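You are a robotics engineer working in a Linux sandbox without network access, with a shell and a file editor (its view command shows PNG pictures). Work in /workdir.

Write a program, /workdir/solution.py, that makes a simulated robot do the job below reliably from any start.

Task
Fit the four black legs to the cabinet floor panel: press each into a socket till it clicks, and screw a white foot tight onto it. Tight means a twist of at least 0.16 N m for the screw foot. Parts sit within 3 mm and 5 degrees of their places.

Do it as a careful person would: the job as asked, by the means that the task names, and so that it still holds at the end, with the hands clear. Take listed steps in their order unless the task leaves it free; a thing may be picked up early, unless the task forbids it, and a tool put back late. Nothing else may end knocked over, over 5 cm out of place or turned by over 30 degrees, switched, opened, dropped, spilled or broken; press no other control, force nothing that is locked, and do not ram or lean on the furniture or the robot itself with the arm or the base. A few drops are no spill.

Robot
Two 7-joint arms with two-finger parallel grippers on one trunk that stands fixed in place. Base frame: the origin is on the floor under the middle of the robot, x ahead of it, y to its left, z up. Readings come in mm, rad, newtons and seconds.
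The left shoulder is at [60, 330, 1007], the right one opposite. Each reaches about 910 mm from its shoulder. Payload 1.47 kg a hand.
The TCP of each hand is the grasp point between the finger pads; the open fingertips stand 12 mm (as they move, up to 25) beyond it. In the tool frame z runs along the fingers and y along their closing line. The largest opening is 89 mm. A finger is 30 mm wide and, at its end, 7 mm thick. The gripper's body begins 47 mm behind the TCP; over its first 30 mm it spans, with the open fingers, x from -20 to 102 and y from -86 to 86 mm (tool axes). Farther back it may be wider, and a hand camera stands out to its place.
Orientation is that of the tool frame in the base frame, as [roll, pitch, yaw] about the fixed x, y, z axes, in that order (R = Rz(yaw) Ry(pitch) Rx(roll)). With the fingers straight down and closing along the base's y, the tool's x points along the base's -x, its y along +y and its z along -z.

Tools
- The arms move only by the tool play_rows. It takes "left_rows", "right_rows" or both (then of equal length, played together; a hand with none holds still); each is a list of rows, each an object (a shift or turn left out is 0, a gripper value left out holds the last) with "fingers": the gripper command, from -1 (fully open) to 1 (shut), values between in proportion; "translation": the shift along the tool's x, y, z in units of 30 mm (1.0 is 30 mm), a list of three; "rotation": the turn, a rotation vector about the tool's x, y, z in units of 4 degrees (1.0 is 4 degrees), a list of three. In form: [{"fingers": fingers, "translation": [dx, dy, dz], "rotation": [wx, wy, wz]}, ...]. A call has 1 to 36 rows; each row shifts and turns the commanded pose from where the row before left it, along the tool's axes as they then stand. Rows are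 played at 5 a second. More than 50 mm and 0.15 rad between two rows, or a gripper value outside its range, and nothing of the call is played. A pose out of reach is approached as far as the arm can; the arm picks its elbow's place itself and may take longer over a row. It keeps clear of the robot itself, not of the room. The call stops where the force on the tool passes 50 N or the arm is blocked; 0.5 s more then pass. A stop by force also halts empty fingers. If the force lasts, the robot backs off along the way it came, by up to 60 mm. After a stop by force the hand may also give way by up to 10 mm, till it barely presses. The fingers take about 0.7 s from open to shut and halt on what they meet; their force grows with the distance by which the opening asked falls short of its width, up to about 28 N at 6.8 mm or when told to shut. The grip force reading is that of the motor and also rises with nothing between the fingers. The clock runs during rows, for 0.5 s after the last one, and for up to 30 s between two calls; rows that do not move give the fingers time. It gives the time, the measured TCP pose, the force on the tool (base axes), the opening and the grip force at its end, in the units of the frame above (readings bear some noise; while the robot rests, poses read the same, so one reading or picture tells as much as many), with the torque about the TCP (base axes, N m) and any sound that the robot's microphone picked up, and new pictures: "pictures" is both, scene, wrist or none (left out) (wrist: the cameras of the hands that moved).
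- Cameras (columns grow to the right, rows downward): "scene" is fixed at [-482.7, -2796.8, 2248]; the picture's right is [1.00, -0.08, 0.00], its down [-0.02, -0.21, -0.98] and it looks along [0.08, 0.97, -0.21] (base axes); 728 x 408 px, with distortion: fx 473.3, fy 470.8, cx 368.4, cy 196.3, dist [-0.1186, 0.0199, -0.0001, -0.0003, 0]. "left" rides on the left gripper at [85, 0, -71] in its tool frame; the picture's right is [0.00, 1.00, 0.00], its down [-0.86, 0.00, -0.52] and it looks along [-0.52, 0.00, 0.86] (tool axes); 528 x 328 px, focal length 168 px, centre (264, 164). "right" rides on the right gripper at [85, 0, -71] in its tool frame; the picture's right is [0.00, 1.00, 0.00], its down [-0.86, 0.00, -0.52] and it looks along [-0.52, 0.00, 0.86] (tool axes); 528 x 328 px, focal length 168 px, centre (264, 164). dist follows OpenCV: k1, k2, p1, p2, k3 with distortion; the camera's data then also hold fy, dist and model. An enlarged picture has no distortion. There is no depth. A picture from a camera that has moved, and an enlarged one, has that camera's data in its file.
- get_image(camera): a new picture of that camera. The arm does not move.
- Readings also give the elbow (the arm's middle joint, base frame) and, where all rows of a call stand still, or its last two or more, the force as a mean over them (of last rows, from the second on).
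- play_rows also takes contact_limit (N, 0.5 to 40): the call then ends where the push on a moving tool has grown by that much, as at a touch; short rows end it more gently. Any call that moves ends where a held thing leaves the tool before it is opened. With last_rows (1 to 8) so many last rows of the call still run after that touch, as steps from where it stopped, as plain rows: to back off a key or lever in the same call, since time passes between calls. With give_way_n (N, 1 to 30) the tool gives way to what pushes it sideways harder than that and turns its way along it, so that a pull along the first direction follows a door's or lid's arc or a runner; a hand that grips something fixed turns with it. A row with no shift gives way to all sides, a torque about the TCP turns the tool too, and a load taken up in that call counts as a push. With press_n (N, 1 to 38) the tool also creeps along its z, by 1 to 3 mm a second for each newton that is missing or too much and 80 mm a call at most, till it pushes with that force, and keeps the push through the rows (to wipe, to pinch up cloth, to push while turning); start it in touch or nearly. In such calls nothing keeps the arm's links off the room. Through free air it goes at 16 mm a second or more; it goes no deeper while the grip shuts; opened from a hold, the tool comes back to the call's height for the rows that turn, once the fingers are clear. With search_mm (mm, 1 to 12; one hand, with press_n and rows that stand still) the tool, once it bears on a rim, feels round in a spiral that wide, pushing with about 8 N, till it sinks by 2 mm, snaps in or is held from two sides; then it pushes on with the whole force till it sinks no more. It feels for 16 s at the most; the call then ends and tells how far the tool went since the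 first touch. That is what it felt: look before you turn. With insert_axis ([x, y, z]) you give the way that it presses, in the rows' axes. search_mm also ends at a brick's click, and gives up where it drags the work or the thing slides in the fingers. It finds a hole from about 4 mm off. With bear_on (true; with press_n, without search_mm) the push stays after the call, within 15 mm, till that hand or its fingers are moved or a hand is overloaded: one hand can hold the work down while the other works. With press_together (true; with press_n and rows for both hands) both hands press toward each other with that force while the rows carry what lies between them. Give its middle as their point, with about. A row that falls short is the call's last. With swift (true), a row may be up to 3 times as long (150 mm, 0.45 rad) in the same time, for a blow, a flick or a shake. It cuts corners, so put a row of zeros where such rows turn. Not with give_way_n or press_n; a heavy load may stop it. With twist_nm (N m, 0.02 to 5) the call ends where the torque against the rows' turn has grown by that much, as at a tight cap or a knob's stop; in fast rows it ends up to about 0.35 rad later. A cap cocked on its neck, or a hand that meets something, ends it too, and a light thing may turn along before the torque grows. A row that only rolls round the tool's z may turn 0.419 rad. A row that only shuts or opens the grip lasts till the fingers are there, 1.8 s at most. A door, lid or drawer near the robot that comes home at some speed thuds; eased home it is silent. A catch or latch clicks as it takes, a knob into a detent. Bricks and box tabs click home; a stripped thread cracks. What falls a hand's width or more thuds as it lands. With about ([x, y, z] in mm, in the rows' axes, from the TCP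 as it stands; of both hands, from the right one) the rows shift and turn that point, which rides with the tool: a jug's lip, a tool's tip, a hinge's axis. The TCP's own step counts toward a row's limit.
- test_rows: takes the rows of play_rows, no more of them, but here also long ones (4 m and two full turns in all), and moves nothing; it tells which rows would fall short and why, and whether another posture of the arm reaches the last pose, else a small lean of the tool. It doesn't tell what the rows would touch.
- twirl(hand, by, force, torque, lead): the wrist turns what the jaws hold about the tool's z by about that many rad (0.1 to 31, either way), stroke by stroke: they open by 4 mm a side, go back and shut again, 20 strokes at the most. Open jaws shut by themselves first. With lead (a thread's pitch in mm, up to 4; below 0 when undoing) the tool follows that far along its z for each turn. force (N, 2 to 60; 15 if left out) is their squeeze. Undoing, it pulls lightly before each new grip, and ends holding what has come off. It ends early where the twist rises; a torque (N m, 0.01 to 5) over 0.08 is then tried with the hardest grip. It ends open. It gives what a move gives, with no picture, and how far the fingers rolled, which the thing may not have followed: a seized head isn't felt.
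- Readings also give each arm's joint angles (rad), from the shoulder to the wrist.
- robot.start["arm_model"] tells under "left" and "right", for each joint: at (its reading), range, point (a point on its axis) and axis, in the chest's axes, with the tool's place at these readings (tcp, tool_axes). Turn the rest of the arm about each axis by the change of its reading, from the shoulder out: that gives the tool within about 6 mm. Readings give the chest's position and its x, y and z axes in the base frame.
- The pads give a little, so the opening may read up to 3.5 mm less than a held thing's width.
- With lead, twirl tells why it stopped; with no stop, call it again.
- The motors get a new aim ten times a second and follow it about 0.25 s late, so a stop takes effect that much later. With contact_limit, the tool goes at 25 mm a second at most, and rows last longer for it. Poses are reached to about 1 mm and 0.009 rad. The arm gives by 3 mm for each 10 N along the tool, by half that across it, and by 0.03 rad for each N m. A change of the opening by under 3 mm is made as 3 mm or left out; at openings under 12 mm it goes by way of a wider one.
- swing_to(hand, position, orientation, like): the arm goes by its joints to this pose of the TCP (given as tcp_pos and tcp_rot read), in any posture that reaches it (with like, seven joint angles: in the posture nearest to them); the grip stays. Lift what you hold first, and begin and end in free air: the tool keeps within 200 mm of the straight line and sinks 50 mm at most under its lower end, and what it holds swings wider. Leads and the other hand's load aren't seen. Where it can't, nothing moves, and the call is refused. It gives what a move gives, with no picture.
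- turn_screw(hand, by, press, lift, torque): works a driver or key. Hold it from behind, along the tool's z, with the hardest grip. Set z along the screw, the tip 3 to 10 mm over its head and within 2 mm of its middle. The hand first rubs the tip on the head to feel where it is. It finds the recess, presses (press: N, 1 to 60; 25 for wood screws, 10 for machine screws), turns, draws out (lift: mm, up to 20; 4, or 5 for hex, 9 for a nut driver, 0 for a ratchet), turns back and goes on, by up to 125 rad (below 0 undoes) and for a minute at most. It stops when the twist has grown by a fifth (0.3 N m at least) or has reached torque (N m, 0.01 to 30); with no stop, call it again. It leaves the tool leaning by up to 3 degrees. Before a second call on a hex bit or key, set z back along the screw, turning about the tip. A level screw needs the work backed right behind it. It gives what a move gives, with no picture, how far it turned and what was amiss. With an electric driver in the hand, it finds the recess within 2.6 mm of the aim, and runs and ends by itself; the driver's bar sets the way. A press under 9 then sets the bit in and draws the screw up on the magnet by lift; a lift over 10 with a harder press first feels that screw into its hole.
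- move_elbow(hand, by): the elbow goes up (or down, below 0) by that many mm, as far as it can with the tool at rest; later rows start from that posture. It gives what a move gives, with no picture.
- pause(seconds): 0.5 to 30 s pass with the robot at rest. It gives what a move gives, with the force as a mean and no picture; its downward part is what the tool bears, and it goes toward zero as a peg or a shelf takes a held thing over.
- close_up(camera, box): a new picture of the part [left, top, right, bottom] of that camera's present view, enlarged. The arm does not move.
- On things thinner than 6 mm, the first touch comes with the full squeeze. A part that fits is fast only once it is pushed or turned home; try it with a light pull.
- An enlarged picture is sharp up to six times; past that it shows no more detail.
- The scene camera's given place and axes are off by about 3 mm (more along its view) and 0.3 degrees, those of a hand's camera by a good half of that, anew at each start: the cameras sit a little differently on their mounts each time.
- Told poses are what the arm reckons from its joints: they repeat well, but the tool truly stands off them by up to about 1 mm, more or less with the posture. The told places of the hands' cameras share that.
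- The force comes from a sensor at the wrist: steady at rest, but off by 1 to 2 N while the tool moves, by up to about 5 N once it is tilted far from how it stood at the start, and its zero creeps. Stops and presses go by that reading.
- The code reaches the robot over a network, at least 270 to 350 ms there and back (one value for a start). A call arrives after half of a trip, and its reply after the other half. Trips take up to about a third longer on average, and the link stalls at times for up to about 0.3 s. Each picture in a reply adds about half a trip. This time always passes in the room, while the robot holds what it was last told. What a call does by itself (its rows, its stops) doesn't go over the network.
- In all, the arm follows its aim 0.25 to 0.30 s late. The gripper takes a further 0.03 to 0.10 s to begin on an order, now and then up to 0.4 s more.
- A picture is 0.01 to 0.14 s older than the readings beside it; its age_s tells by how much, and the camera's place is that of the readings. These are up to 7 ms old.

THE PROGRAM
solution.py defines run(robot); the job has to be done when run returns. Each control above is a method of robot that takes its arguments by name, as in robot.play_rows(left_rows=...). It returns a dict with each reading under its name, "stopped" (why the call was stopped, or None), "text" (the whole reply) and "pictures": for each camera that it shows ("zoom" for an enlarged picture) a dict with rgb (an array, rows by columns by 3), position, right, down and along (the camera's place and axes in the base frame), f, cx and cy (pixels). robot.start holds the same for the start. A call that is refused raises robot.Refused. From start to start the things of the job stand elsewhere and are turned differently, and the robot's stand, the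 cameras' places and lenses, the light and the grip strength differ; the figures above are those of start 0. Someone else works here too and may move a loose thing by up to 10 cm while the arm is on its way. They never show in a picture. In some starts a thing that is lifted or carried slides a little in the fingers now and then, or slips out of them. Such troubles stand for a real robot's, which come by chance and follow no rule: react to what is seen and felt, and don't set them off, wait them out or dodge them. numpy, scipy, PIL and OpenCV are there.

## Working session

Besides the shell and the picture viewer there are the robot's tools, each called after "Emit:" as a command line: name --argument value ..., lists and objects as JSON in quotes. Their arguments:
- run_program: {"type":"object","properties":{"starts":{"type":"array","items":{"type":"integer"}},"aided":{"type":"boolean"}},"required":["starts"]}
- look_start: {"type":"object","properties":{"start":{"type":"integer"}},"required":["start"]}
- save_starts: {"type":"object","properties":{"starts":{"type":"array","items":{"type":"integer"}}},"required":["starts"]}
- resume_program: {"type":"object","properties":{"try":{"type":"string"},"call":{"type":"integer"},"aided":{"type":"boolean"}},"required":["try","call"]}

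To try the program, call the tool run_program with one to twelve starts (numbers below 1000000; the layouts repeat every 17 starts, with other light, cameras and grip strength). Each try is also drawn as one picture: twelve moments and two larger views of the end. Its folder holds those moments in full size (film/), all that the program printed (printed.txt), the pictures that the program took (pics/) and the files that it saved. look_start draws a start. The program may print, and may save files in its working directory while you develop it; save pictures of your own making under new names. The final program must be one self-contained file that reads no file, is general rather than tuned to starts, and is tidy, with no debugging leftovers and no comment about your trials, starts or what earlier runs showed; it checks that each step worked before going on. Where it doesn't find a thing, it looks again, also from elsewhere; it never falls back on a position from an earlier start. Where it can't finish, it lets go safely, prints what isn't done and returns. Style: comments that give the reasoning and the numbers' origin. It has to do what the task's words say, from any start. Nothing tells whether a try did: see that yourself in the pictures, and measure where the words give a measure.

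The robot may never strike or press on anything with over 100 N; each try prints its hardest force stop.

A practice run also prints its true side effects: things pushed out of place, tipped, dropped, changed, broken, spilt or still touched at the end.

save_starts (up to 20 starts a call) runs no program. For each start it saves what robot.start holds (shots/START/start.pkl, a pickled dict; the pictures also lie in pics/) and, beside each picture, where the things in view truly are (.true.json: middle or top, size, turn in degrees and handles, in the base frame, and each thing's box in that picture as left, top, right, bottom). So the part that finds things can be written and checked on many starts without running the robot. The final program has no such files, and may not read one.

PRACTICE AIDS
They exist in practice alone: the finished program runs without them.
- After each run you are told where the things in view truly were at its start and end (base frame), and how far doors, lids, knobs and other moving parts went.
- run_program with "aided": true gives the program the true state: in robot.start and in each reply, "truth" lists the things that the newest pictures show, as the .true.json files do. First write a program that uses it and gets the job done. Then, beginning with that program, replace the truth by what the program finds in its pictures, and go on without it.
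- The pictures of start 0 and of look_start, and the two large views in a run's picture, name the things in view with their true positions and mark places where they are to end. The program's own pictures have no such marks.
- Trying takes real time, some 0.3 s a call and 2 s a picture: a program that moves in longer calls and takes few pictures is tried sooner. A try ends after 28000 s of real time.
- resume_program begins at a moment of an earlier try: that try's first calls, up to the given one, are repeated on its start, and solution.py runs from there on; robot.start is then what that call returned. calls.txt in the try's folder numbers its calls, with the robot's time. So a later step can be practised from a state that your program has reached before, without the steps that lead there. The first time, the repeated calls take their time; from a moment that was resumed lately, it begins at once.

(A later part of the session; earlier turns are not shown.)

```bash
cd /workdir; cat > show_truth.py <<'E'
import json,glob,pickle,sys
for s in range(17):
    seen={}
    for c in ('scene','left','right'):
        for t in json.load(open(f'shots/{s}/pics/000_{c}.true.json'))['things']:
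            seen[(t['name'],tuple(t['centre']))]=t
    d=pickle.load(open(f'shots/{s}/start.pkl','rb'))
    print('==',s,d['left_tcp_pos'],d['right_tcp_pos'],d['left_tcp_rot'],d['right_tcp_rot'],d['chest position'],d['pictures']['scene']['position'],d['pictures']['left']['f'],d['pictures']['right']['f'],d['pictures']['left']['rgb'].shape)
    for k,t in sorted(seen.items()):
        print('   ',t['name'],t['centre'],t['size'],t['yaw'],t['tilt'],t['foot_top_z'])
E
python3 show_truth.py
```

```text
== 0 [421.6, 191.0, 1007.8] [336.1, -620.6, 1059.6] [-3.141, 0.0, 3.141] [3.141, 0.004, -3.141] [-0.1, 0.0, 1007.0] [ -482.7 -2796.8  2248. ] 168.5 168.5 (328, 528, 3)
    blue pipe stub [580.0, 345.0, 780.0] [17.0, 17.0, 71.0] -90.0 0 [745.0, 816.0]
    blue pipe stub [580.0, 395.0, 780.0] [17.0, 17.0, 71.0] -90.0 0 [745.0, 816.0]
    blue pipe stub [580.0, 445.0, 780.0] [17.0, 17.0, 71.0] -90.0 0 [745.0, 816.0]
    cabinet floor panel [645.0, -35.0, 759.0] [305.0, 210.0, 38.0] -90.0 0 [740.0, 778.0]
    cabinet leg [451.0, 174.0, 757.0] [37.0, 37.0, 94.0] 152.0 93 [737.0, 778.0]
    cabinet leg [575.0, 242.0, 757.0] [37.0, 37.0, 94.0] 91.0 93 [737.0, 778.0]
    cabinet leg [673.0, 210.0, 757.0] [37.0, 37.0, 94.0] -102.0 93 [733.0, 781.0]
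    cabinet leg [741.0, 262.0, 757.0] [37.0, 37.0, 94.0] 7.0 93 [733.0, 781.0]
    pipe block [605.0, 395.0, 752.0] [144.0, 94.0, 25.0] -90.0 0 [740.0, 765.0]
    pressure gauge [700.0, 355.0, 757.0] [42.0, 42.0, 35.0] -90.0 0 [740.0, 775.0]
    red pipe stub [630.0, 345.0, 780.0] [17.0, 17.0, 71.0] -90.0 0 [745.0, 816.0]
    red pipe stub [630.0, 445.0, 780.0] [17.0, 17.0, 71.0] -90.0 0 [745.0, 816.0]
    screw foot [386.0, -266.0, 756.0] [48.0, 48.0, 32.0] 145.0 0 [740.0, 772.0]
    screw foot [701.0, -343.0, 756.0] [48.0, 48.0, 32.0] 12.0 0 [740.0, 772.0]
    screw foot [702.0, -252.0, 756.0] [48.0, 48.0, 32.0] -53.0 0 [740.0, 772.0]
    screw foot [811.0, -303.0, 756.0] [48.0, 48.0, 32.0] 71.0 0 [740.0, 772.0]
== 1 [440.7, 142.6, 1042.4] [411.6, -210.8, 1033.2] [3.141, 0.002, 3.14] [-3.14, -0.002, 3.142] [-0.1, -0.0, 1007.0] [ -891.2 -3261.4  2222.4] 168.5 168.5 (328, 528, 3)
    blue pipe stub [580.0, 345.0, 780.0] [17.0, 17.0, 71.0] -90.0 0 [745.0, 816.0]
    blue pipe stub [580.0, 395.0, 780.0] [17.0, 17.0, 71.0] -90.0 0 [745.0, 816.0]
    blue pipe stub [580.0, 445.0, 780.0] [17.0, 17.0, 71.0] -90.0 0 [745.0, 816.0]
    cabinet floor panel [645.0, -35.0, 759.0] [305.0, 210.0, 38.0] -90.0 0 [740.0, 778.0]
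    cabinet leg [391.0, 114.0, 757.0] [37.0, 37.0, 94.0] 83.0 93 [737.0, 778.0]
    cabinet leg [609.0, 242.0, 757.0] [37.0, 37.0, 94.0] 32.0 93 [737.0, 778.0]
    cabinet leg [741.0, 153.0, 757.0] [37.0, 37.0, 94.0] 1.0 93 [737.0, 778.0]
    cabinet leg [776.0, 249.0, 757.0] [37.0, 37.0, 94.0] -84.0 93 [737.0, 778.0]
    pipe block [605.0, 395.0, 752.0] [144.0, 94.0, 25.0] -90.0 0 [740.0, 765.0]
    pressure gauge [700.0, 355.0, 757.0] [42.0, 42.0, 35.0] -90.0 0 [740.0, 775.0]
    red pipe stub [630.0, 345.0, 780.0] [17.0, 17.0, 71.0] -90.0 0 [745.0, 816.0]
    red pipe stub [630.0, 395.0, 780.0] [17.0, 17.0, 71.0] -90.0 0 [745.0, 816.0]
    screw foot [463.0, -225.0, 756.0] [48.0, 48.0, 32.0] 16.0 0 [740.0, 772.0]
    screw foot [621.0, -277.0, 756.0] [48.0, 48.0, 32.0] 41.0 0 [740.0, 772.0]
    screw foot [739.0, -261.0, 756.0] [48.0, 48.0, 32.0] -116.0 0 [740.0, 772.0]
    screw foot [877.0, -282.0, 756.0] [48.0, 48.0, 32.0] 53.0 0 [740.0, 772.0]
== 2 [419.9, 195.4, 1018.4] [403.9, -225.9, 1078.5] [3.142, 0.0, 3.141] [3.142, 0.0, 3.141] [0.1, -0.0, 1007.1] [ -25.8   -6.5 1501.3] 168.5 168.5 (328, 528, 3)
    blue pipe stub [580.0, 345.0, 780.0] [17.0, 17.0, 71.0] -90.0 0 [745.0, 816.0]
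    blue pipe stub [580.0, 395.0, 780.0] [17.0, 17.0, 71.0] -90.0 0 [745.0, 816.0]
    blue pipe stub [580.0, 445.0, 780.0] [17.0, 17.0, 71.0] -90.0 0 [745.0, 816.0]
    cabinet leg [575.0, 213.0, 757.0] [37.0, 37.0, 94.0] 120.0 93 [733.0, 781.0]
    cabinet leg [637.0, 177.0, 757.0] [37.0, 37.0, 94.0] -139.0 93 [733.0, 781.0]
    cabinet leg [746.0, 180.0, 757.0] [37.0, 37.0, 94.0] 40.0 93 [737.0, 778.0]
    cabinet leg [773.0, 264.0, 757.0] [37.0, 37.0, 94.0] -113.0 93 [737.0, 778.0]
    pipe block [605.0, 395.0, 752.0] [144.0, 94.0, 25.0] -90.0 0 [740.0, 765.0]
    pressure gauge [700.0, 355.0, 757.0] [42.0, 42.0, 35.0] -90.0 0 [740.0, 775.0]
    red pipe stub [630.0, 345.0, 780.0] [17.0, 17.0, 71.0] -90.0 0 [745.0, 816.0]
    red pipe stub [630.0, 395.0, 780.0] [17.0, 17.0, 71.0] -90.0 0 [745.0, 816.0]
    red pipe stub [630.0, 445.0, 780.0] [17.0, 17.0, 71.0] -90.0 0 [745.0, 816.0]
    screw foot [479.0, -220.0, 756.0] [48.0, 48.0, 32.0] -74.0 0 [740.0, 772.0]
    screw foot [596.0, -252.0, 756.0] [48.0, 48.0, 32.0] 7.0 0 [740.0, 772.0]
    screw foot [682.0, -256.0, 756.0] [48.0, 48.0, 32.0] 163.0 0 [740.0, 772.0]
    screw foot [695.0, -339.0, 756.0] [48.0, 48.0, 32.0] 55.0 0 [740.0, 772.0]
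== 3 [488.3, 216.8, 990.4] [420.3, -263.3, 1064.0] [3.141, 0.002, -3.141] [-3.142, 0.0, -3.142] [0.2, -0.0, 1007.1] [-321.4 2172.5 1984.2] 168.5 168.5 (328, 528, 3)
    blue pipe stub [580.0, 345.0, 780.0] [17.0, 17.0, 71.0] -90.0 0 [745.0, 816.0]
    blue pipe stub [580.0, 395.0, 780.0] [17.0, 17.0, 71.0] -90.0 0 [745.0, 816.0]
    blue pipe stub [580.0, 445.0, 780.0] [17.0, 17.0, 71.0] -90.0 0 [745.0, 816.0]
    cabinet leg [442.0, 256.0, 757.0] [37.0, 37.0, 94.0] -24.0 93 [737.0, 778.0]
    cabinet leg [466.0, 30.0, 757.0] [37.0, 37.0, 94.0] 66.0 93 [737.0, 778.0]
    cabinet leg [546.0, 244.0, 757.0] [37.0, 37.0, 94.0] 110.0 93 [737.0, 778.0]
    cabinet leg [806.0, 201.0, 757.0] [37.0, 37.0, 94.0] -100.0 93 [737.0, 778.0]
    pipe block [605.0, 395.0, 752.0] [144.0, 94.0, 25.0] -90.0 0 [740.0, 765.0]
    pressure gauge [700.0, 355.0, 757.0] [42.0, 42.0, 35.0] -90.0 0 [740.0, 775.0]
    red pipe stub [630.0, 345.0, 780.0] [17.0, 17.0, 71.0] -90.0 0 [745.0, 816.0]
    red pipe stub [630.0, 395.0, 780.0] [17.0, 17.0, 71.0] -90.0 0 [745.0, 816.0]
    red pipe stub [630.0, 445.0, 780.0] [17.0, 17.0, 71.0] -90.0 0 [745.0, 816.0]
    screw foot [471.0, -186.0, 756.0] [48.0, 48.0, 32.0] 139.0 0 [740.0, 772.0]
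    screw foot [484.0, -289.0, 756.0] [48.0, 48.0, 32.0] -100.0 0 [740.0, 772.0]
    screw foot [613.0, -368.0, 756.0] [48.0, 48.0, 32.0] -147.0 0 [740.0, 772.0]
    screw foot [700.0, -260.0, 756.0] [48.0, 48.0, 32.0] 98.0 0 [740.0, 772.0]
== 4 [382.1, 88.4, 1079.4] [429.0, -318.0, 1035.2] [3.14, 0.0, -3.14] [3.14, 0.0, 3.14] [-0.0, 0.0, 1007.1] [-164.8 1316.6 2105.9] 168.5 168.5 (328, 528, 3)
    blue pipe stub [580.0, 295.0, 780.0] [17.0, 17.0, 71.0] -90.0 0 [745.0, 816.0]
    blue pipe stub [580.0, 345.0, 780.0] [17.0, 17.0, 71.0] -90.0 0 [745.0, 816.0]
    cabinet floor panel [645.0, -85.0, 759.0] [305.0, 210.0, 38.0] -90.0 0 [740.0, 778.0]
    cabinet leg [431.0, 221.0, 757.0] [37.0, 37.0, 94.0] -158.0 93 [737.0, 778.0]
    cabinet leg [602.0, 197.0, 757.0] [37.0, 37.0, 94.0] -16.0 93 [737.0, 778.0]
    cabinet leg [617.0, 128.0, 757.0] [37.0, 37.0, 94.0] -4.0 93 [737.0, 778.0]
    cabinet leg [722.0, 171.0, 757.0] [37.0, 37.0, 94.0] -88.0 93 [737.0, 778.0]
    red pipe stub [630.0, 295.0, 780.0] [17.0, 17.0, 71.0] -90.0 0 [745.0, 816.0]
    screw foot [521.0, -319.0, 756.0] [48.0, 48.0, 32.0] 68.0 0 [740.0, 772.0]
    screw foot [564.0, -409.0, 756.0] [48.0, 48.0, 32.0] 144.0 0 [740.0, 772.0]
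    screw foot [719.0, -289.0, 756.0] [48.0, 48.0, 32.0] 13.0 0 [740.0, 772.0]
    screw foot [737.0, -377.0, 756.0] [48.0, 48.0, 32.0] -62.0 0 [740.0, 772.0]
== 5 [438.9, 146.6, 991.1] [404.6, -223.6, 1058.4] [-3.141, 0.0, -3.141] [-3.141, 0.0, 3.141] [0.2, -0.1, 1006.9] [ -939.8 -3281.8  2111.2] 168.5 168.5 (328, 528, 3)
    blue pipe stub [580.0, 345.0, 780.0] [17.0, 17.0, 71.0] -90.0 0 [745.0, 816.0]
    blue pipe stub [580.0, 395.0, 780.0] [17.0, 17.0, 71.0] -90.0 0 [745.0, 816.0]
    blue pipe stub [580.0, 445.0, 780.0] [17.0, 17.0, 71.0] -90.0 0 [745.0, 816.0]
    cabinet floor panel [645.0, -35.0, 759.0] [305.0, 210.0, 38.0] -90.0 0 [740.0, 778.0]
    cabinet leg [404.0, 81.0, 757.0] [37.0, 37.0, 94.0] -10.0 93 [737.0, 778.0]
    cabinet leg [406.0, 161.0, 757.0] [37.0, 37.0, 94.0] 164.0 93 [737.0, 778.0]
    cabinet leg [666.0, 204.0, 757.0] [37.0, 37.0, 94.0] -120.0 93 [737.0, 778.0]
    cabinet leg [754.0, 198.0, 757.0] [37.0, 37.0, 94.0] -43.0 93 [737.0, 778.0]
    pipe block [605.0, 395.0, 752.0] [144.0, 94.0, 25.0] -90.0 0 [740.0, 765.0]
    pressure gauge [700.0, 355.0, 757.0] [42.0, 42.0, 35.0] -90.0 0 [740.0, 775.0]
    red pipe stub [630.0, 345.0, 780.0] [17.0, 17.0, 71.0] -90.0 0 [745.0, 816.0]
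    red pipe stub [630.0, 395.0, 780.0] [17.0, 17.0, 71.0] -90.0 0 [745.0, 816.0]
    screw foot [489.0, -336.0, 756.0] [48.0, 48.0, 32.0] 56.0 0 [740.0, 772.0]
    screw foot [598.0, -236.0, 756.0] [48.0, 48.0, 32.0] -58.0 0 [740.0, 772.0]
    screw foot [641.0, -319.0, 756.0] [48.0, 48.0, 32.0] -126.0 0 [740.0, 772.0]
    screw foot [735.0, -278.0, 756.0] [48.0, 48.0, 32.0] 176.0 0 [740.0, 772.0]
== 6 [430.2, 170.9, 1020.2] [372.0, -122.7, 1071.2] [3.142, 0.0, 3.14] [3.141, 0.0, -3.141] [0.1, -0.1, 1006.9] [ -377.6 -2461.3  1904.7] 168.5 168.5 (328, 528, 3)
    blue pipe stub [580.0, 345.0, 780.0] [17.0, 17.0, 71.0] -90.0 0 [745.0, 816.0]
    blue pipe stub [580.0, 395.0, 780.0] [17.0, 17.0, 71.0] -90.0 0 [745.0, 816.0]
    blue pipe stub [580.0, 445.0, 780.0] [17.0, 17.0, 71.0] -90.0 0 [745.0, 816.0]
    cabinet floor panel [645.0, -35.0, 759.0] [305.0, 210.0, 38.0] -90.0 0 [740.0, 778.0]
    cabinet leg [444.0, 124.0, 757.0] [37.0, 37.0, 94.0] -92.0 93 [737.0, 778.0]
    cabinet leg [471.0, 280.0, 757.0] [37.0, 37.0, 94.0] -67.0 93 [737.0, 778.0]
    cabinet leg [608.0, 197.0, 757.0] [37.0, 37.0, 94.0] -71.0 93 [737.0, 778.0]
    cabinet leg [731.0, 193.0, 757.0] [37.0, 37.0, 94.0] 179.0 93 [737.0, 778.0]
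    pipe block [605.0, 395.0, 752.0] [144.0, 94.0, 25.0] -90.0 0 [740.0, 765.0]
    red pipe stub [630.0, 345.0, 780.0] [17.0, 17.0, 71.0] -90.0 0 [745.0, 816.0]
    red pipe stub [630.0, 395.0, 780.0] [17.0, 17.0, 71.0] -90.0 0 [745.0, 816.0]
    red pipe stub [630.0, 445.0, 780.0] [17.0, 17.0, 71.0] -90.0 0 [745.0, 816.0]
    screw foot [417.0, -107.0, 756.0] [48.0, 48.0, 32.0] -170.0 0 [740.0, 772.0]
    screw foot [443.0, 2.0, 756.0] [48.0, 48.0, 32.0] -146.0 0 [740.0, 772.0]
    screw foot [589.0, -314.0, 756.0] [48.0, 48.0, 32.0] 51.0 0 [740.0, 772.0]
    screw foot [796.0, -272.0, 756.0] [48.0, 48.0, 32.0] -116.0 0 [740.0, 772.0]
== 7 [448.4, 115.2, 1011.3] [563.7, -292.7, 1005.4] [3.141, 0.0, 3.141] [3.142, 0.002, 3.14] [0.1, -0.1, 1007.0] [-580.6 2571.5 2251.4] 168.5 168.5 (328, 528, 3)
    blue pipe stub [580.0, 295.0, 780.0] [17.0, 17.0, 71.0] -90.0 0 [745.0, 816.0]
    blue pipe stub [580.0, 345.0, 780.0] [17.0, 17.0, 71.0] -90.0 0 [745.0, 816.0]
    blue pipe stub [580.0, 395.0, 780.0] [17.0, 17.0, 71.0] -90.0 0 [745.0, 816.0]
    cabinet floor panel [645.0, -85.0, 759.0] [305.0, 210.0, 38.0] -90.0 0 [740.0, 778.0]
    cabinet leg [461.0, 147.0, 757.0] [37.0, 37.0, 94.0] -43.0 93 [737.0, 778.0]
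    cabinet leg [554.0, 139.0, 757.0] [37.0, 37.0, 94.0] -147.0 93 [737.0, 778.0]
    cabinet leg [645.0, 220.0, 757.0] [37.0, 37.0, 94.0] 70.0 93 [737.0, 778.0]
    cabinet leg [673.0, 142.0, 757.0] [37.0, 37.0, 94.0] -148.0 93 [737.0, 778.0]
    pipe block [605.0, 345.0, 752.0] [144.0, 94.0, 25.0] -90.0 0 [740.0, 765.0]
    pressure gauge [700.0, 305.0, 757.0] [42.0, 42.0, 35.0] -90.0 0 [740.0, 775.0]
    red pipe stub [630.0, 295.0, 780.0] [17.0, 17.0, 71.0] -90.0 0 [745.0, 816.0]
    red pipe stub [630.0, 345.0, 780.0] [17.0, 17.0, 71.0] -90.0 0 [745.0, 816.0]
    screw foot [473.0, -199.0, 756.0] [48.0, 48.0, 32.0] 119.0 0 [740.0, 772.0]
    screw foot [504.0, -326.0, 756.0] [48.0, 48.0, 32.0] -16.0 0 [740.0, 772.0]
    screw foot [600.0, -290.0, 756.0] [48.0, 48.0, 32.0] -47.0 0 [740.0, 772.0]
    screw foot [792.0, -308.0, 756.0] [48.0, 48.0, 32.0] -131.0 0 [740.0, 772.0]
== 8 [383.5, 79.6, 1084.2] [419.1, -196.5, 1072.7] [-3.142, 0.002, -3.141] [-3.14, 0.002, 3.14] [-0.0, 0.0, 1007.1] [-180.5 1718.1 2079.4] 168.5 168.5 (328, 528, 3)
    blue pipe stub [580.0, 295.0, 780.0] [17.0, 17.0, 71.0] -90.0 0 [745.0, 816.0]
    blue pipe stub [580.0, 345.0, 780.0] [17.0, 17.0, 71.0] -90.0 0 [745.0, 816.0]
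    cabinet floor panel [645.0, -85.0, 759.0] [305.0, 210.0, 38.0] -90.0 0 [740.0, 778.0]
    cabinet leg [388.0, 65.0, 757.0] [37.0, 37.0, 94.0] -3.0 93 [737.0, 778.0]
    cabinet leg [516.0, 154.0, 757.0] [37.0, 37.0, 94.0] -151.0 93 [737.0, 778.0]
    cabinet leg [684.0, 165.0, 757.0] [37.0, 37.0, 94.0] 76.0 93 [737.0, 778.0]
    cabinet leg [767.0, 216.0, 757.0] [37.0, 37.0, 94.0] 11.0 93 [737.0, 778.0]
    red pipe stub [630.0, 295.0, 780.0] [17.0, 17.0, 71.0] -90.0 0 [745.0, 816.0]
    screw foot [460.0, -185.0, 756.0] [48.0, 48.0, 32.0] -67.0 0 [740.0, 772.0]
    screw foot [519.0, -362.0, 756.0] [48.0, 48.0, 32.0] -177.0 0 [740.0, 772.0]
    screw foot [593.0, -350.0, 756.0] [48.0, 48.0, 32.0] 74.0 0 [740.0, 772.0]
    screw foot [822.0, -354.0, 756.0] [48.0, 48.0, 32.0] -21.0 0 [740.0, 772.0]
== 9 [436.4, 153.0, 1040.3] [429.7, -172.2, 1027.4] [3.14, 0.0, 3.138] [-3.14, 0.0, 3.14] [-0.1, 0.1, 1007.2] [ -88.6 1583.4 1997.5] 168.5 168.5 (328, 528, 3)
    blue pipe stub [580.0, 445.0, 780.0] [17.0, 17.0, 71.0] -90.0 0 [745.0, 816.0]
    cabinet floor panel [645.0, 65.0, 759.0] [305.0, 210.0, 38.0] -90.0 0 [740.0, 778.0]
    cabinet leg [387.0, 183.0, 757.0] [37.0, 37.0, 94.0] 20.0 93 [737.0, 778.0]
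    cabinet leg [601.0, 352.0, 757.0] [37.0, 37.0, 94.0] 119.0 93 [737.0, 778.0]
    cabinet leg [723.0, 267.0, 757.0] [37.0, 37.0, 94.0] 31.0 93 [737.0, 778.0]
    cabinet leg [798.0, 413.0, 757.0] [37.0, 37.0, 94.0] -71.0 93 [737.0, 778.0]
    red pipe stub [630.0, 445.0, 780.0] [17.0, 17.0, 71.0] -90.0 0 [745.0, 816.0]
    screw foot [428.0, -161.0, 756.0] [48.0, 48.0, 32.0] 169.0 0 [740.0, 772.0]
    screw foot [617.0, -178.0, 756.0] [48.0, 48.0, 32.0] 174.0 0 [740.0, 772.0]
    screw foot [658.0, -250.0, 756.0] [48.0, 48.0, 32.0] -78.0 0 [740.0, 772.0]
    screw foot [734.0, -182.0, 756.0] [48.0, 48.0, 32.0] 113.0 0 [740.0, 772.0]
== 10 [383.5, 566.0, 1073.6] [415.0, -204.5, 1068.5] [3.142, 0.0, -3.141] [-3.141, 0.0, -3.142] [0.1, 0.0, 1006.8] [ -259.2 -2391.5  2214.5] 168.5 168.5 (328, 528, 3)
    blue pipe stub [580.0, 295.0, 780.0] [17.0, 17.0, 71.0] -90.0 0 [745.0, 816.0]
    blue pipe stub [580.0, 345.0, 780.0] [17.0, 17.0, 71.0] -90.0 0 [745.0, 816.0]
    blue pipe stub [580.0, 395.0, 780.0] [17.0, 17.0, 71.0] -90.0 0 [745.0, 816.0]
    cabinet floor panel [645.0, -85.0, 759.0] [305.0, 210.0, 38.0] -90.0 0 [740.0, 778.0]
    cabinet leg [541.0, 192.0, 757.0] [37.0, 37.0, 94.0] 34.0 93 [737.0, 778.0]
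    cabinet leg [650.0, 175.0, 757.0] [37.0, 37.0, 94.0] 23.0 93 [737.0, 778.0]
    cabinet leg [780.0, 119.0, 757.0] [37.0, 37.0, 94.0] 8.0 93 [737.0, 778.0]
    cabinet leg [815.0, 254.0, 757.0] [37.0, 37.0, 94.0] 145.0 93 [737.0, 778.0]
    pipe block [605.0, 345.0, 752.0] [144.0, 94.0, 25.0] -90.0 0 [740.0, 765.0]
    red pipe stub [630.0, 345.0, 780.0] [17.0, 17.0, 71.0] -90.0 0 [745.0, 816.0]
    red pipe stub [630.0, 395.0, 780.0] [17.0, 17.0, 71.0] -90.0 0 [745.0, 816.0]
    screw foot [404.0, -327.0, 756.0] [48.0, 48.0, 32.0] 57.0 0 [740.0, 772.0]
    screw foot [496.0, -285.0, 756.0] [48.0, 48.0, 32.0] -64.0 0 [740.0, 772.0]
    screw foot [581.0, -290.0, 756.0] [48.0, 48.0, 32.0] 12.0 0 [740.0, 772.0]
    screw foot [601.0, -394.0, 756.0] [48.0, 48.0, 32.0] 34.0 0 [740.0, 772.0]
== 11 [444.1, 129.6, 1032.1] [403.7, -226.7, 1078.2] [3.142, 0.0, -3.142] [-3.14, 0.002, -3.142] [0.2, -0.1, 1007.2] [-696.6 2642.1 2161.8] 168.5 168.5 (328, 528, 3)
    blue pipe stub [580.0, 345.0, 780.0] [17.0, 17.0, 71.0] -90.0 0 [745.0, 816.0]
    blue pipe stub [580.0, 395.0, 780.0] [17.0, 17.0, 71.0] -90.0 0 [745.0, 816.0]
    blue pipe stub [580.0, 445.0, 780.0] [17.0, 17.0, 71.0] -90.0 0 [745.0, 816.0]
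    cabinet floor panel [645.0, -35.0, 759.0] [305.0, 210.0, 38.0] -90.0 0 [740.0, 778.0]
    cabinet leg [439.0, 322.0, 757.0] [37.0, 37.0, 94.0] -28.0 93 [737.0, 778.0]
    cabinet leg [444.0, 107.0, 757.0] [37.0, 37.0, 94.0] -171.0 93 [737.0, 778.0]
    cabinet leg [498.0, 197.0, 757.0] [37.0, 37.0, 94.0] 129.0 93 [737.0, 778.0]
    cabinet leg [624.0, 200.0, 757.0] [37.0, 37.0, 94.0] 35.0 93 [737.0, 778.0]
    pipe block [605.0, 395.0, 752.0] [144.0, 94.0, 25.0] -90.0 0 [740.0, 765.0]
    pressure gauge [700.0, 355.0, 757.0] [42.0, 42.0, 35.0] -90.0 0 [740.0, 775.0]
    red pipe stub [630.0, 345.0, 780.0] [17.0, 17.0, 71.0] -90.0 0 [745.0, 816.0]
    red pipe stub [630.0, 395.0, 780.0] [17.0, 17.0, 71.0] -90.0 0 [745.0, 816.0]
    screw foot [558.0, -259.0, 756.0] [48.0, 48.0, 32.0] 125.0 0 [740.0, 772.0]
    screw foot [659.0, -278.0, 756.0] [48.0, 48.0, 32.0] 87.0 0 [740.0, 772.0]
    screw foot [751.0, -228.0, 756.0] [48.0, 48.0, 32.0] 90.0 0 [740.0, 772.0]
    screw foot [837.0, -288.0, 756.0] [48.0, 48.0, 32.0] -84.0 0 [740.0, 772.0]
== 12 [486.5, 221.5, 1005.7] [421.3, -191.5, 1062.6] [-3.14, 0.002, -3.139] [3.142, 0.0, 3.14] [0.1, 0.2, 1007.1] [ -721.4 -2394.1  2084.7] 168.5 168.5 (328, 528, 3)
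    blue pipe stub [580.0, 345.0, 780.0] [17.0, 17.0, 71.0] -90.0 0 [745.0, 816.0]
    blue pipe stub [580.0, 395.0, 780.0] [17.0, 17.0, 71.0] -90.0 0 [745.0, 816.0]
    blue pipe stub [580.0, 445.0, 780.0] [17.0, 17.0, 71.0] -90.0 0 [745.0, 816.0]
    cabinet leg [407.0, 75.0, 757.0] [37.0, 37.0, 94.0] -66.0 93 [737.0, 778.0]
    cabinet leg [539.0, 258.0, 757.0] [37.0, 37.0, 94.0] -59.0 93 [737.0, 778.0]
    cabinet leg [638.0, 222.0, 757.0] [37.0, 37.0, 94.0] -121.0 93 [737.0, 778.0]
    cabinet leg [825.0, 217.0, 757.0] [37.0, 37.0, 94.0] -141.0 93 [737.0, 778.0]
    pipe block [605.0, 395.0, 752.0] [144.0, 94.0, 25.0] -90.0 0 [740.0, 765.0]
    pressure gauge [700.0, 355.0, 757.0] [42.0, 42.0, 35.0] -90.0 0 [740.0, 775.0]
    red pipe stub [630.0, 345.0, 780.0] [17.0, 17.0, 71.0] -90.0 0 [745.0, 816.0]
    red pipe stub [630.0, 395.0, 780.0] [17.0, 17.0, 71.0] -90.0 0 [745.0, 816.0]
    red pipe stub [630.0, 445.0, 780.0] [17.0, 17.0, 71.0] -90.0 0 [745.0, 816.0]
    screw foot [437.0, -118.0, 756.0] [48.0, 48.0, 32.0] 97.0 0 [740.0, 772.0]
    screw foot [568.0, -239.0, 756.0] [48.0, 48.0, 32.0] -136.0 0 [740.0, 772.0]
    screw foot [695.0, -243.0, 756.0] [48.0, 48.0, 32.0] -107.0 0 [740.0, 772.0]
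    screw foot [724.0, -324.0, 756.0] [48.0, 48.0, 32.0] 52.0 0 [740.0, 772.0]
== 13 [424.3, 185.2, 1031.3] [444.0, -130.6, 998.5] [3.14, 0.0, 3.141] [-3.141, 0.0, -3.141] [-0.0, 0.0, 1006.9] [ -978.1 -2144.2  2297.8] 168.5 168.5 (328, 528, 3)
    blue pipe stub [580.0, 445.0, 780.0] [17.0, 17.0, 71.0] -90.0 0 [745.0, 816.0]
    blue pipe stub [580.0, 495.0, 780.0] [17.0, 17.0, 71.0] -90.0 0 [745.0, 816.0]
    cabinet floor panel [645.0, 65.0, 759.0] [305.0, 210.0, 38.0] -90.0 0 [740.0, 778.0]
    cabinet leg [492.0, 150.0, 757.0] [37.0, 37.0, 94.0] 86.0 93 [729.0, 785.0]
    cabinet leg [561.0, 289.0, 757.0] [37.0, 37.0, 94.0] -91.0 93 [737.0, 778.0]
    cabinet leg [661.0, 316.0, 757.0] [37.0, 37.0, 94.0] 72.0 93 [737.0, 778.0]
    cabinet leg [774.0, 331.0, 757.0] [37.0, 37.0, 94.0] 128.0 93 [737.0, 778.0]
    red pipe stub [630.0, 445.0, 780.0] [17.0, 17.0, 71.0] -90.0 0 [745.0, 816.0]
    red pipe stub [630.0, 495.0, 780.0] [17.0, 17.0, 71.0] -90.0 0 [745.0, 816.0]
    screw foot [395.0, -79.0, 756.0] [48.0, 48.0, 32.0] 119.0 0 [740.0, 772.0]
    screw foot [488.0, -179.0, 756.0] [48.0, 48.0, 32.0] -163.0 0 [740.0, 772.0]
    screw foot [600.0, -198.0, 756.0] [48.0, 48.0, 32.0] 13.0 0 [740.0, 772.0]
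    screw foot [735.0, -128.0, 756.0] [48.0, 48.0, 32.0] 178.0 0 [740.0, 772.0]
== 14 [432.8, 163.8, 1052.9] [407.9, -219.1, 1029.0] [-3.141, 0.0, 3.142] [3.142, 0.002, 3.14] [-0.0, 0.1, 1006.9] [-935.1 2002.2 2079.1] 168.5 168.5 (328, 528, 3)
    blue pipe stub [580.0, 295.0, 780.0] [17.0, 17.0, 71.0] -90.0 0 [745.0, 816.0]
    blue pipe stub [580.0, 345.0, 780.0] [17.0, 17.0, 71.0] -90.0 0 [745.0, 816.0]
    blue pipe stub [580.0, 395.0, 780.0] [17.0, 17.0, 71.0] -90.0 0 [745.0, 816.0]
    cabinet floor panel [645.0, -85.0, 759.0] [305.0, 210.0, 38.0] -90.0 0 [740.0, 778.0]
    cabinet leg [486.0, 118.0, 757.0] [37.0, 37.0, 94.0] -98.0 93 [737.0, 778.0]
    cabinet leg [656.0, 122.0, 757.0] [37.0, 37.0, 94.0] 137.0 93 [733.0, 781.0]
    cabinet leg [737.0, 99.0, 757.0] [37.0, 37.0, 94.0] -15.0 93 [737.0, 778.0]
    cabinet leg [777.0, 201.0, 757.0] [37.0, 37.0, 94.0] 51.0 93 [737.0, 778.0]
    pipe block [605.0, 345.0, 752.0] [144.0, 94.0, 25.0] -90.0 0 [740.0, 765.0]
    red pipe stub [630.0, 295.0, 780.0] [17.0, 17.0, 71.0] -90.0 0 [745.0, 816.0]
    red pipe stub [630.0, 345.0, 780.0] [17.0, 17.0, 71.0] -90.0 0 [745.0, 816.0]
    red pipe stub [630.0, 395.0, 780.0] [17.0, 17.0, 71.0] -90.0 0 [745.0, 816.0]
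    screw foot [476.0, -215.0, 756.0] [48.0, 48.0, 32.0] 20.0 0 [740.0, 772.0]
    screw foot [502.0, -378.0, 756.0] [48.0, 48.0, 32.0] -60.0 0 [740.0, 772.0]
    screw foot [625.0, -322.0, 756.0] [48.0, 48.0, 32.0] -111.0 0 [740.0, 772.0]
    screw foot [709.0, -359.0, 756.0] [48.0, 48.0, 32.0] 64.0 0 [740.0, 772.0]
== 15 [425.0, 183.3, 1084.8] [407.8, -218.6, 1078.4] [-3.14, 0.002, 3.141] [3.142, 0.0, 3.142] [0.1, 0.1, 1007.0] [-732.3 2143.1 1954.3] 168.5 168.5 (328, 528, 3)
    blue pipe stub [580.0, 345.0, 780.0] [17.0, 17.0, 71.0] -90.0 0 [745.0, 816.0]
    blue pipe stub [580.0, 395.0, 780.0] [17.0, 17.0, 71.0] -90.0 0 [745.0, 816.0]
    blue pipe stub [580.0, 445.0, 780.0] [17.0, 17.0, 71.0] -90.0 0 [745.0, 816.0]
    cabinet floor panel [645.0, -35.0, 759.0] [305.0, 210.0, 38.0] -90.0 0 [740.0, 778.0]
    cabinet leg [371.0, 92.0, 757.0] [37.0, 37.0, 94.0] -132.0 93 [737.0, 778.0]
    cabinet leg [547.0, 247.0, 757.0] [37.0, 37.0, 94.0] -1.0 93 [737.0, 778.0]
    cabinet leg [662.0, 200.0, 757.0] [37.0, 37.0, 94.0] 77.0 93 [737.0, 778.0]
    cabinet leg [840.0, 244.0, 757.0] [37.0, 37.0, 94.0] 158.0 93 [737.0, 778.0]
    pipe block [605.0, 395.0, 752.0] [144.0, 94.0, 25.0] -90.0 0 [740.0, 765.0]
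    red pipe stub [630.0, 345.0, 780.0] [17.0, 17.0, 71.0] -90.0 0 [745.0, 816.0]
    red pipe stub [630.0, 395.0, 780.0] [17.0, 17.0, 71.0] -90.0 0 [745.0, 816.0]
    red pipe stub [630.0, 445.0, 780.0] [17.0, 17.0, 71.0] -90.0 0 [745.0, 816.0]
    screw foot [494.0, -243.0, 756.0] [48.0, 48.0, 32.0] -47.0 0 [740.0, 772.0]
    screw foot [605.0, -232.0, 756.0] [48.0, 48.0, 32.0] 101.0 0 [740.0, 772.0]
    screw foot [694.0, -253.0, 756.0] [48.0, 48.0, 32.0] 101.0 0 [740.0, 772.0]
    screw foot [772.0, -321.0, 756.0] [48.0, 48.0, 32.0] -26.0 0 [740.0, 772.0]
== 16 [570.6, 257.6, 994.2] [439.0, -148.0, 999.4] [-3.141, 0.0, 3.142] [-3.141, 0.0, 3.141] [-0.0, -0.1, 1007.3] [ -318.9 -2354.3  2196.3] 168.5 168.5 (328, 528, 3)
    blue pipe stub [630.0, 395.0, 780.0] [17.0, 17.0, 71.0] -90.0 0 [745.0, 816.0]
    blue pipe stub [630.0, 445.0, 780.0] [17.0, 17.0, 71.0] -90.0 0 [745.0, 816.0]
    blue pipe stub [630.0, 495.0, 780.0] [17.0, 17.0, 71.0] -90.0 0 [745.0, 816.0]
    cabinet leg [512.0, 189.0, 757.0] [37.0, 37.0, 94.0] -169.0 93 [737.0, 778.0]
    cabinet leg [518.0, 327.0, 757.0] [37.0, 37.0, 94.0] -112.0 93 [737.0, 778.0]
    cabinet leg [655.0, 232.0, 757.0] [37.0, 37.0, 94.0] -71.0 93 [737.0, 778.0]
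    cabinet leg [818.0, 273.0, 757.0] [37.0, 37.0, 94.0] -128.0 93 [737.0, 778.0]
    pipe block [655.0, 445.0, 752.0] [144.0, 94.0, 25.0] -90.0 0 [740.0, 765.0]
    pressure gauge [750.0, 405.0, 757.0] [42.0, 42.0, 35.0] -90.0 0 [740.0, 775.0]
    red pipe stub [680.0, 395.0, 780.0] [17.0, 17.0, 71.0] -90.0 0 [745.0, 816.0]
    red pipe stub [680.0, 445.0, 780.0] [17.0, 17.0, 71.0] -90.0 0 [745.0, 816.0]
    red pipe stub [680.0, 495.0, 780.0] [17.0, 17.0, 71.0] -90.0 0 [745.0, 816.0]
    screw foot [519.0, -275.0, 756.0] [48.0, 48.0, 32.0] -148.0 0 [740.0, 772.0]
    screw foot [600.0, -197.0, 756.0] [48.0, 48.0, 32.0] 3.0 0 [740.0, 772.0]
    screw foot [683.0, -233.0, 756.0] [48.0, 48.0, 32.0] -5.0 0 [740.0, 772.0]
    screw foot [778.0, -222.0, 756.0] [48.0, 48.0, 32.0] -69.0 0 [740.0, 772.0]
```

```bash
cd /workdir; python3 -c "
import cv2,numpy as np
for name,ss in (('a',[1,2,3,4]),('b',[5,6,7,8]),('c',[9,10,11,12]),('d',[13,14,15,16])):
    rows=[]
    for s in ss:
        ims=[cv2.imread(f'shots/{s}/pics/000_{c}.png') for c in ('left','right','scene')]
        ims[2]=cv2.resize(ims[2],(585,328))
        rows.append(np.hstack(ims))
    cv2.imwrite(f'pics/m_{name}.png',np.vstack(rows))
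"
```

```text
(no output)
```

View /workdir/pics/m_a.png

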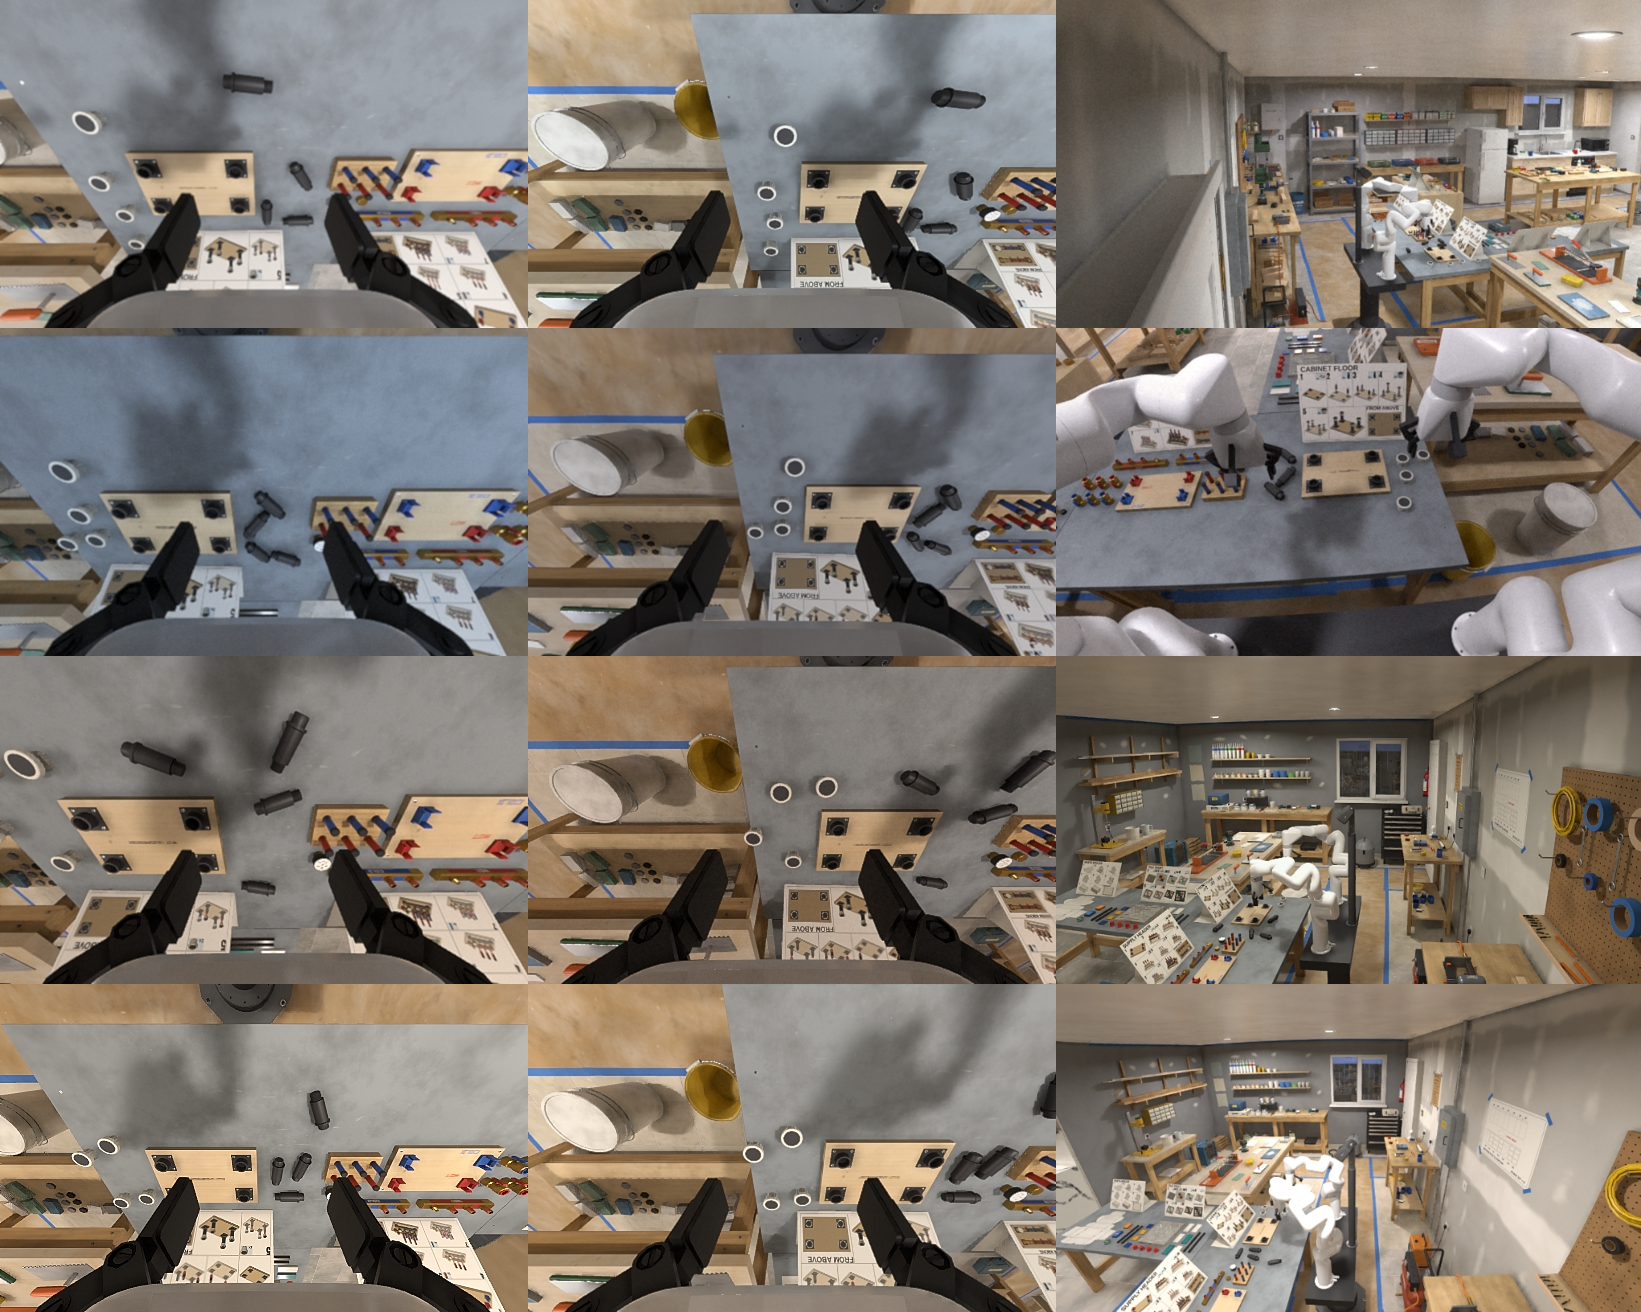

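View /workdir/pics/m_c.png

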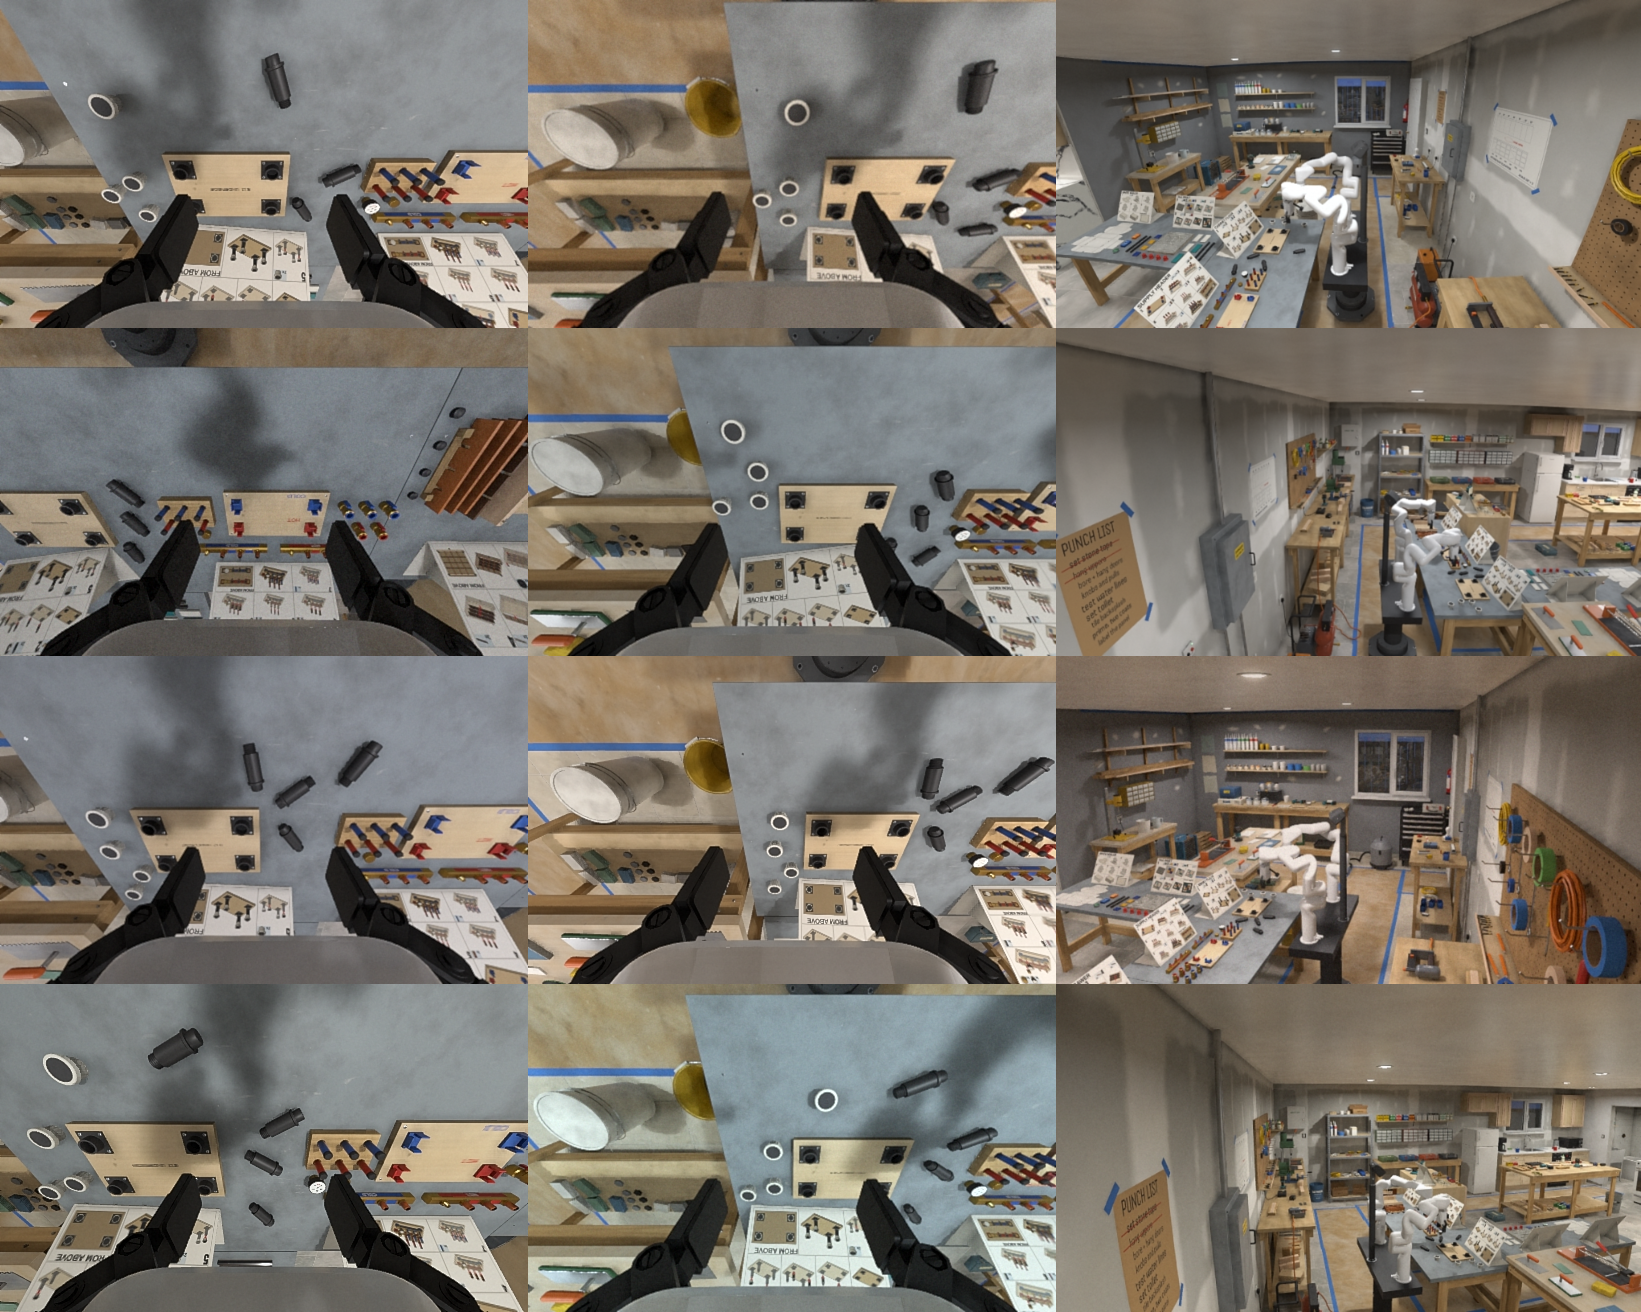

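```bash
cd /workdir; cat > solution.py <<'E'
import numpy as np, cv2
from scipy.spatial.transform import Rotation as Rot
def save(n,p):
    cv2.imwrite(n+'.png',p['rgb'][:,:,::-1]); print(n,{k:(v if k!='rgb' else v.shape) for k,v in p.items()})
def run(robot):
    print(dir(robot))
    r=robot.close_up(camera='scene',box=[295,35,445,150]); print(r['text']); save('card',r['pictures']['zoom'])
    r=robot.close_up(camera='scene',box=[298,45,375,100]); save('card1',r['pictures']['zoom'])
    r=robot.close_up(camera='scene',box=[365,45,442,100]); save('card2',r['pictures']['zoom'])
    r=robot.close_up(camera='scene',box=[298,95,400,150]); save('card3',r['pictures']['zoom'])
    r=robot.close_up(camera='scene',box=[240,140,450,230]); save('parts',r['pictures']['zoom'])
    r=robot.close_up(camera='left',box=[230,150,310,245]); save('legs',r['pictures']['zoom'])
    r=robot.close_up(camera='right',box=[210,120,330,220]); save('feet',r['pictures']['zoom'])
    r=robot.get_image(camera='right'); print(r['text'], r.keys())
    print(r.get('truth'))
E
```

```text
(no output)
```

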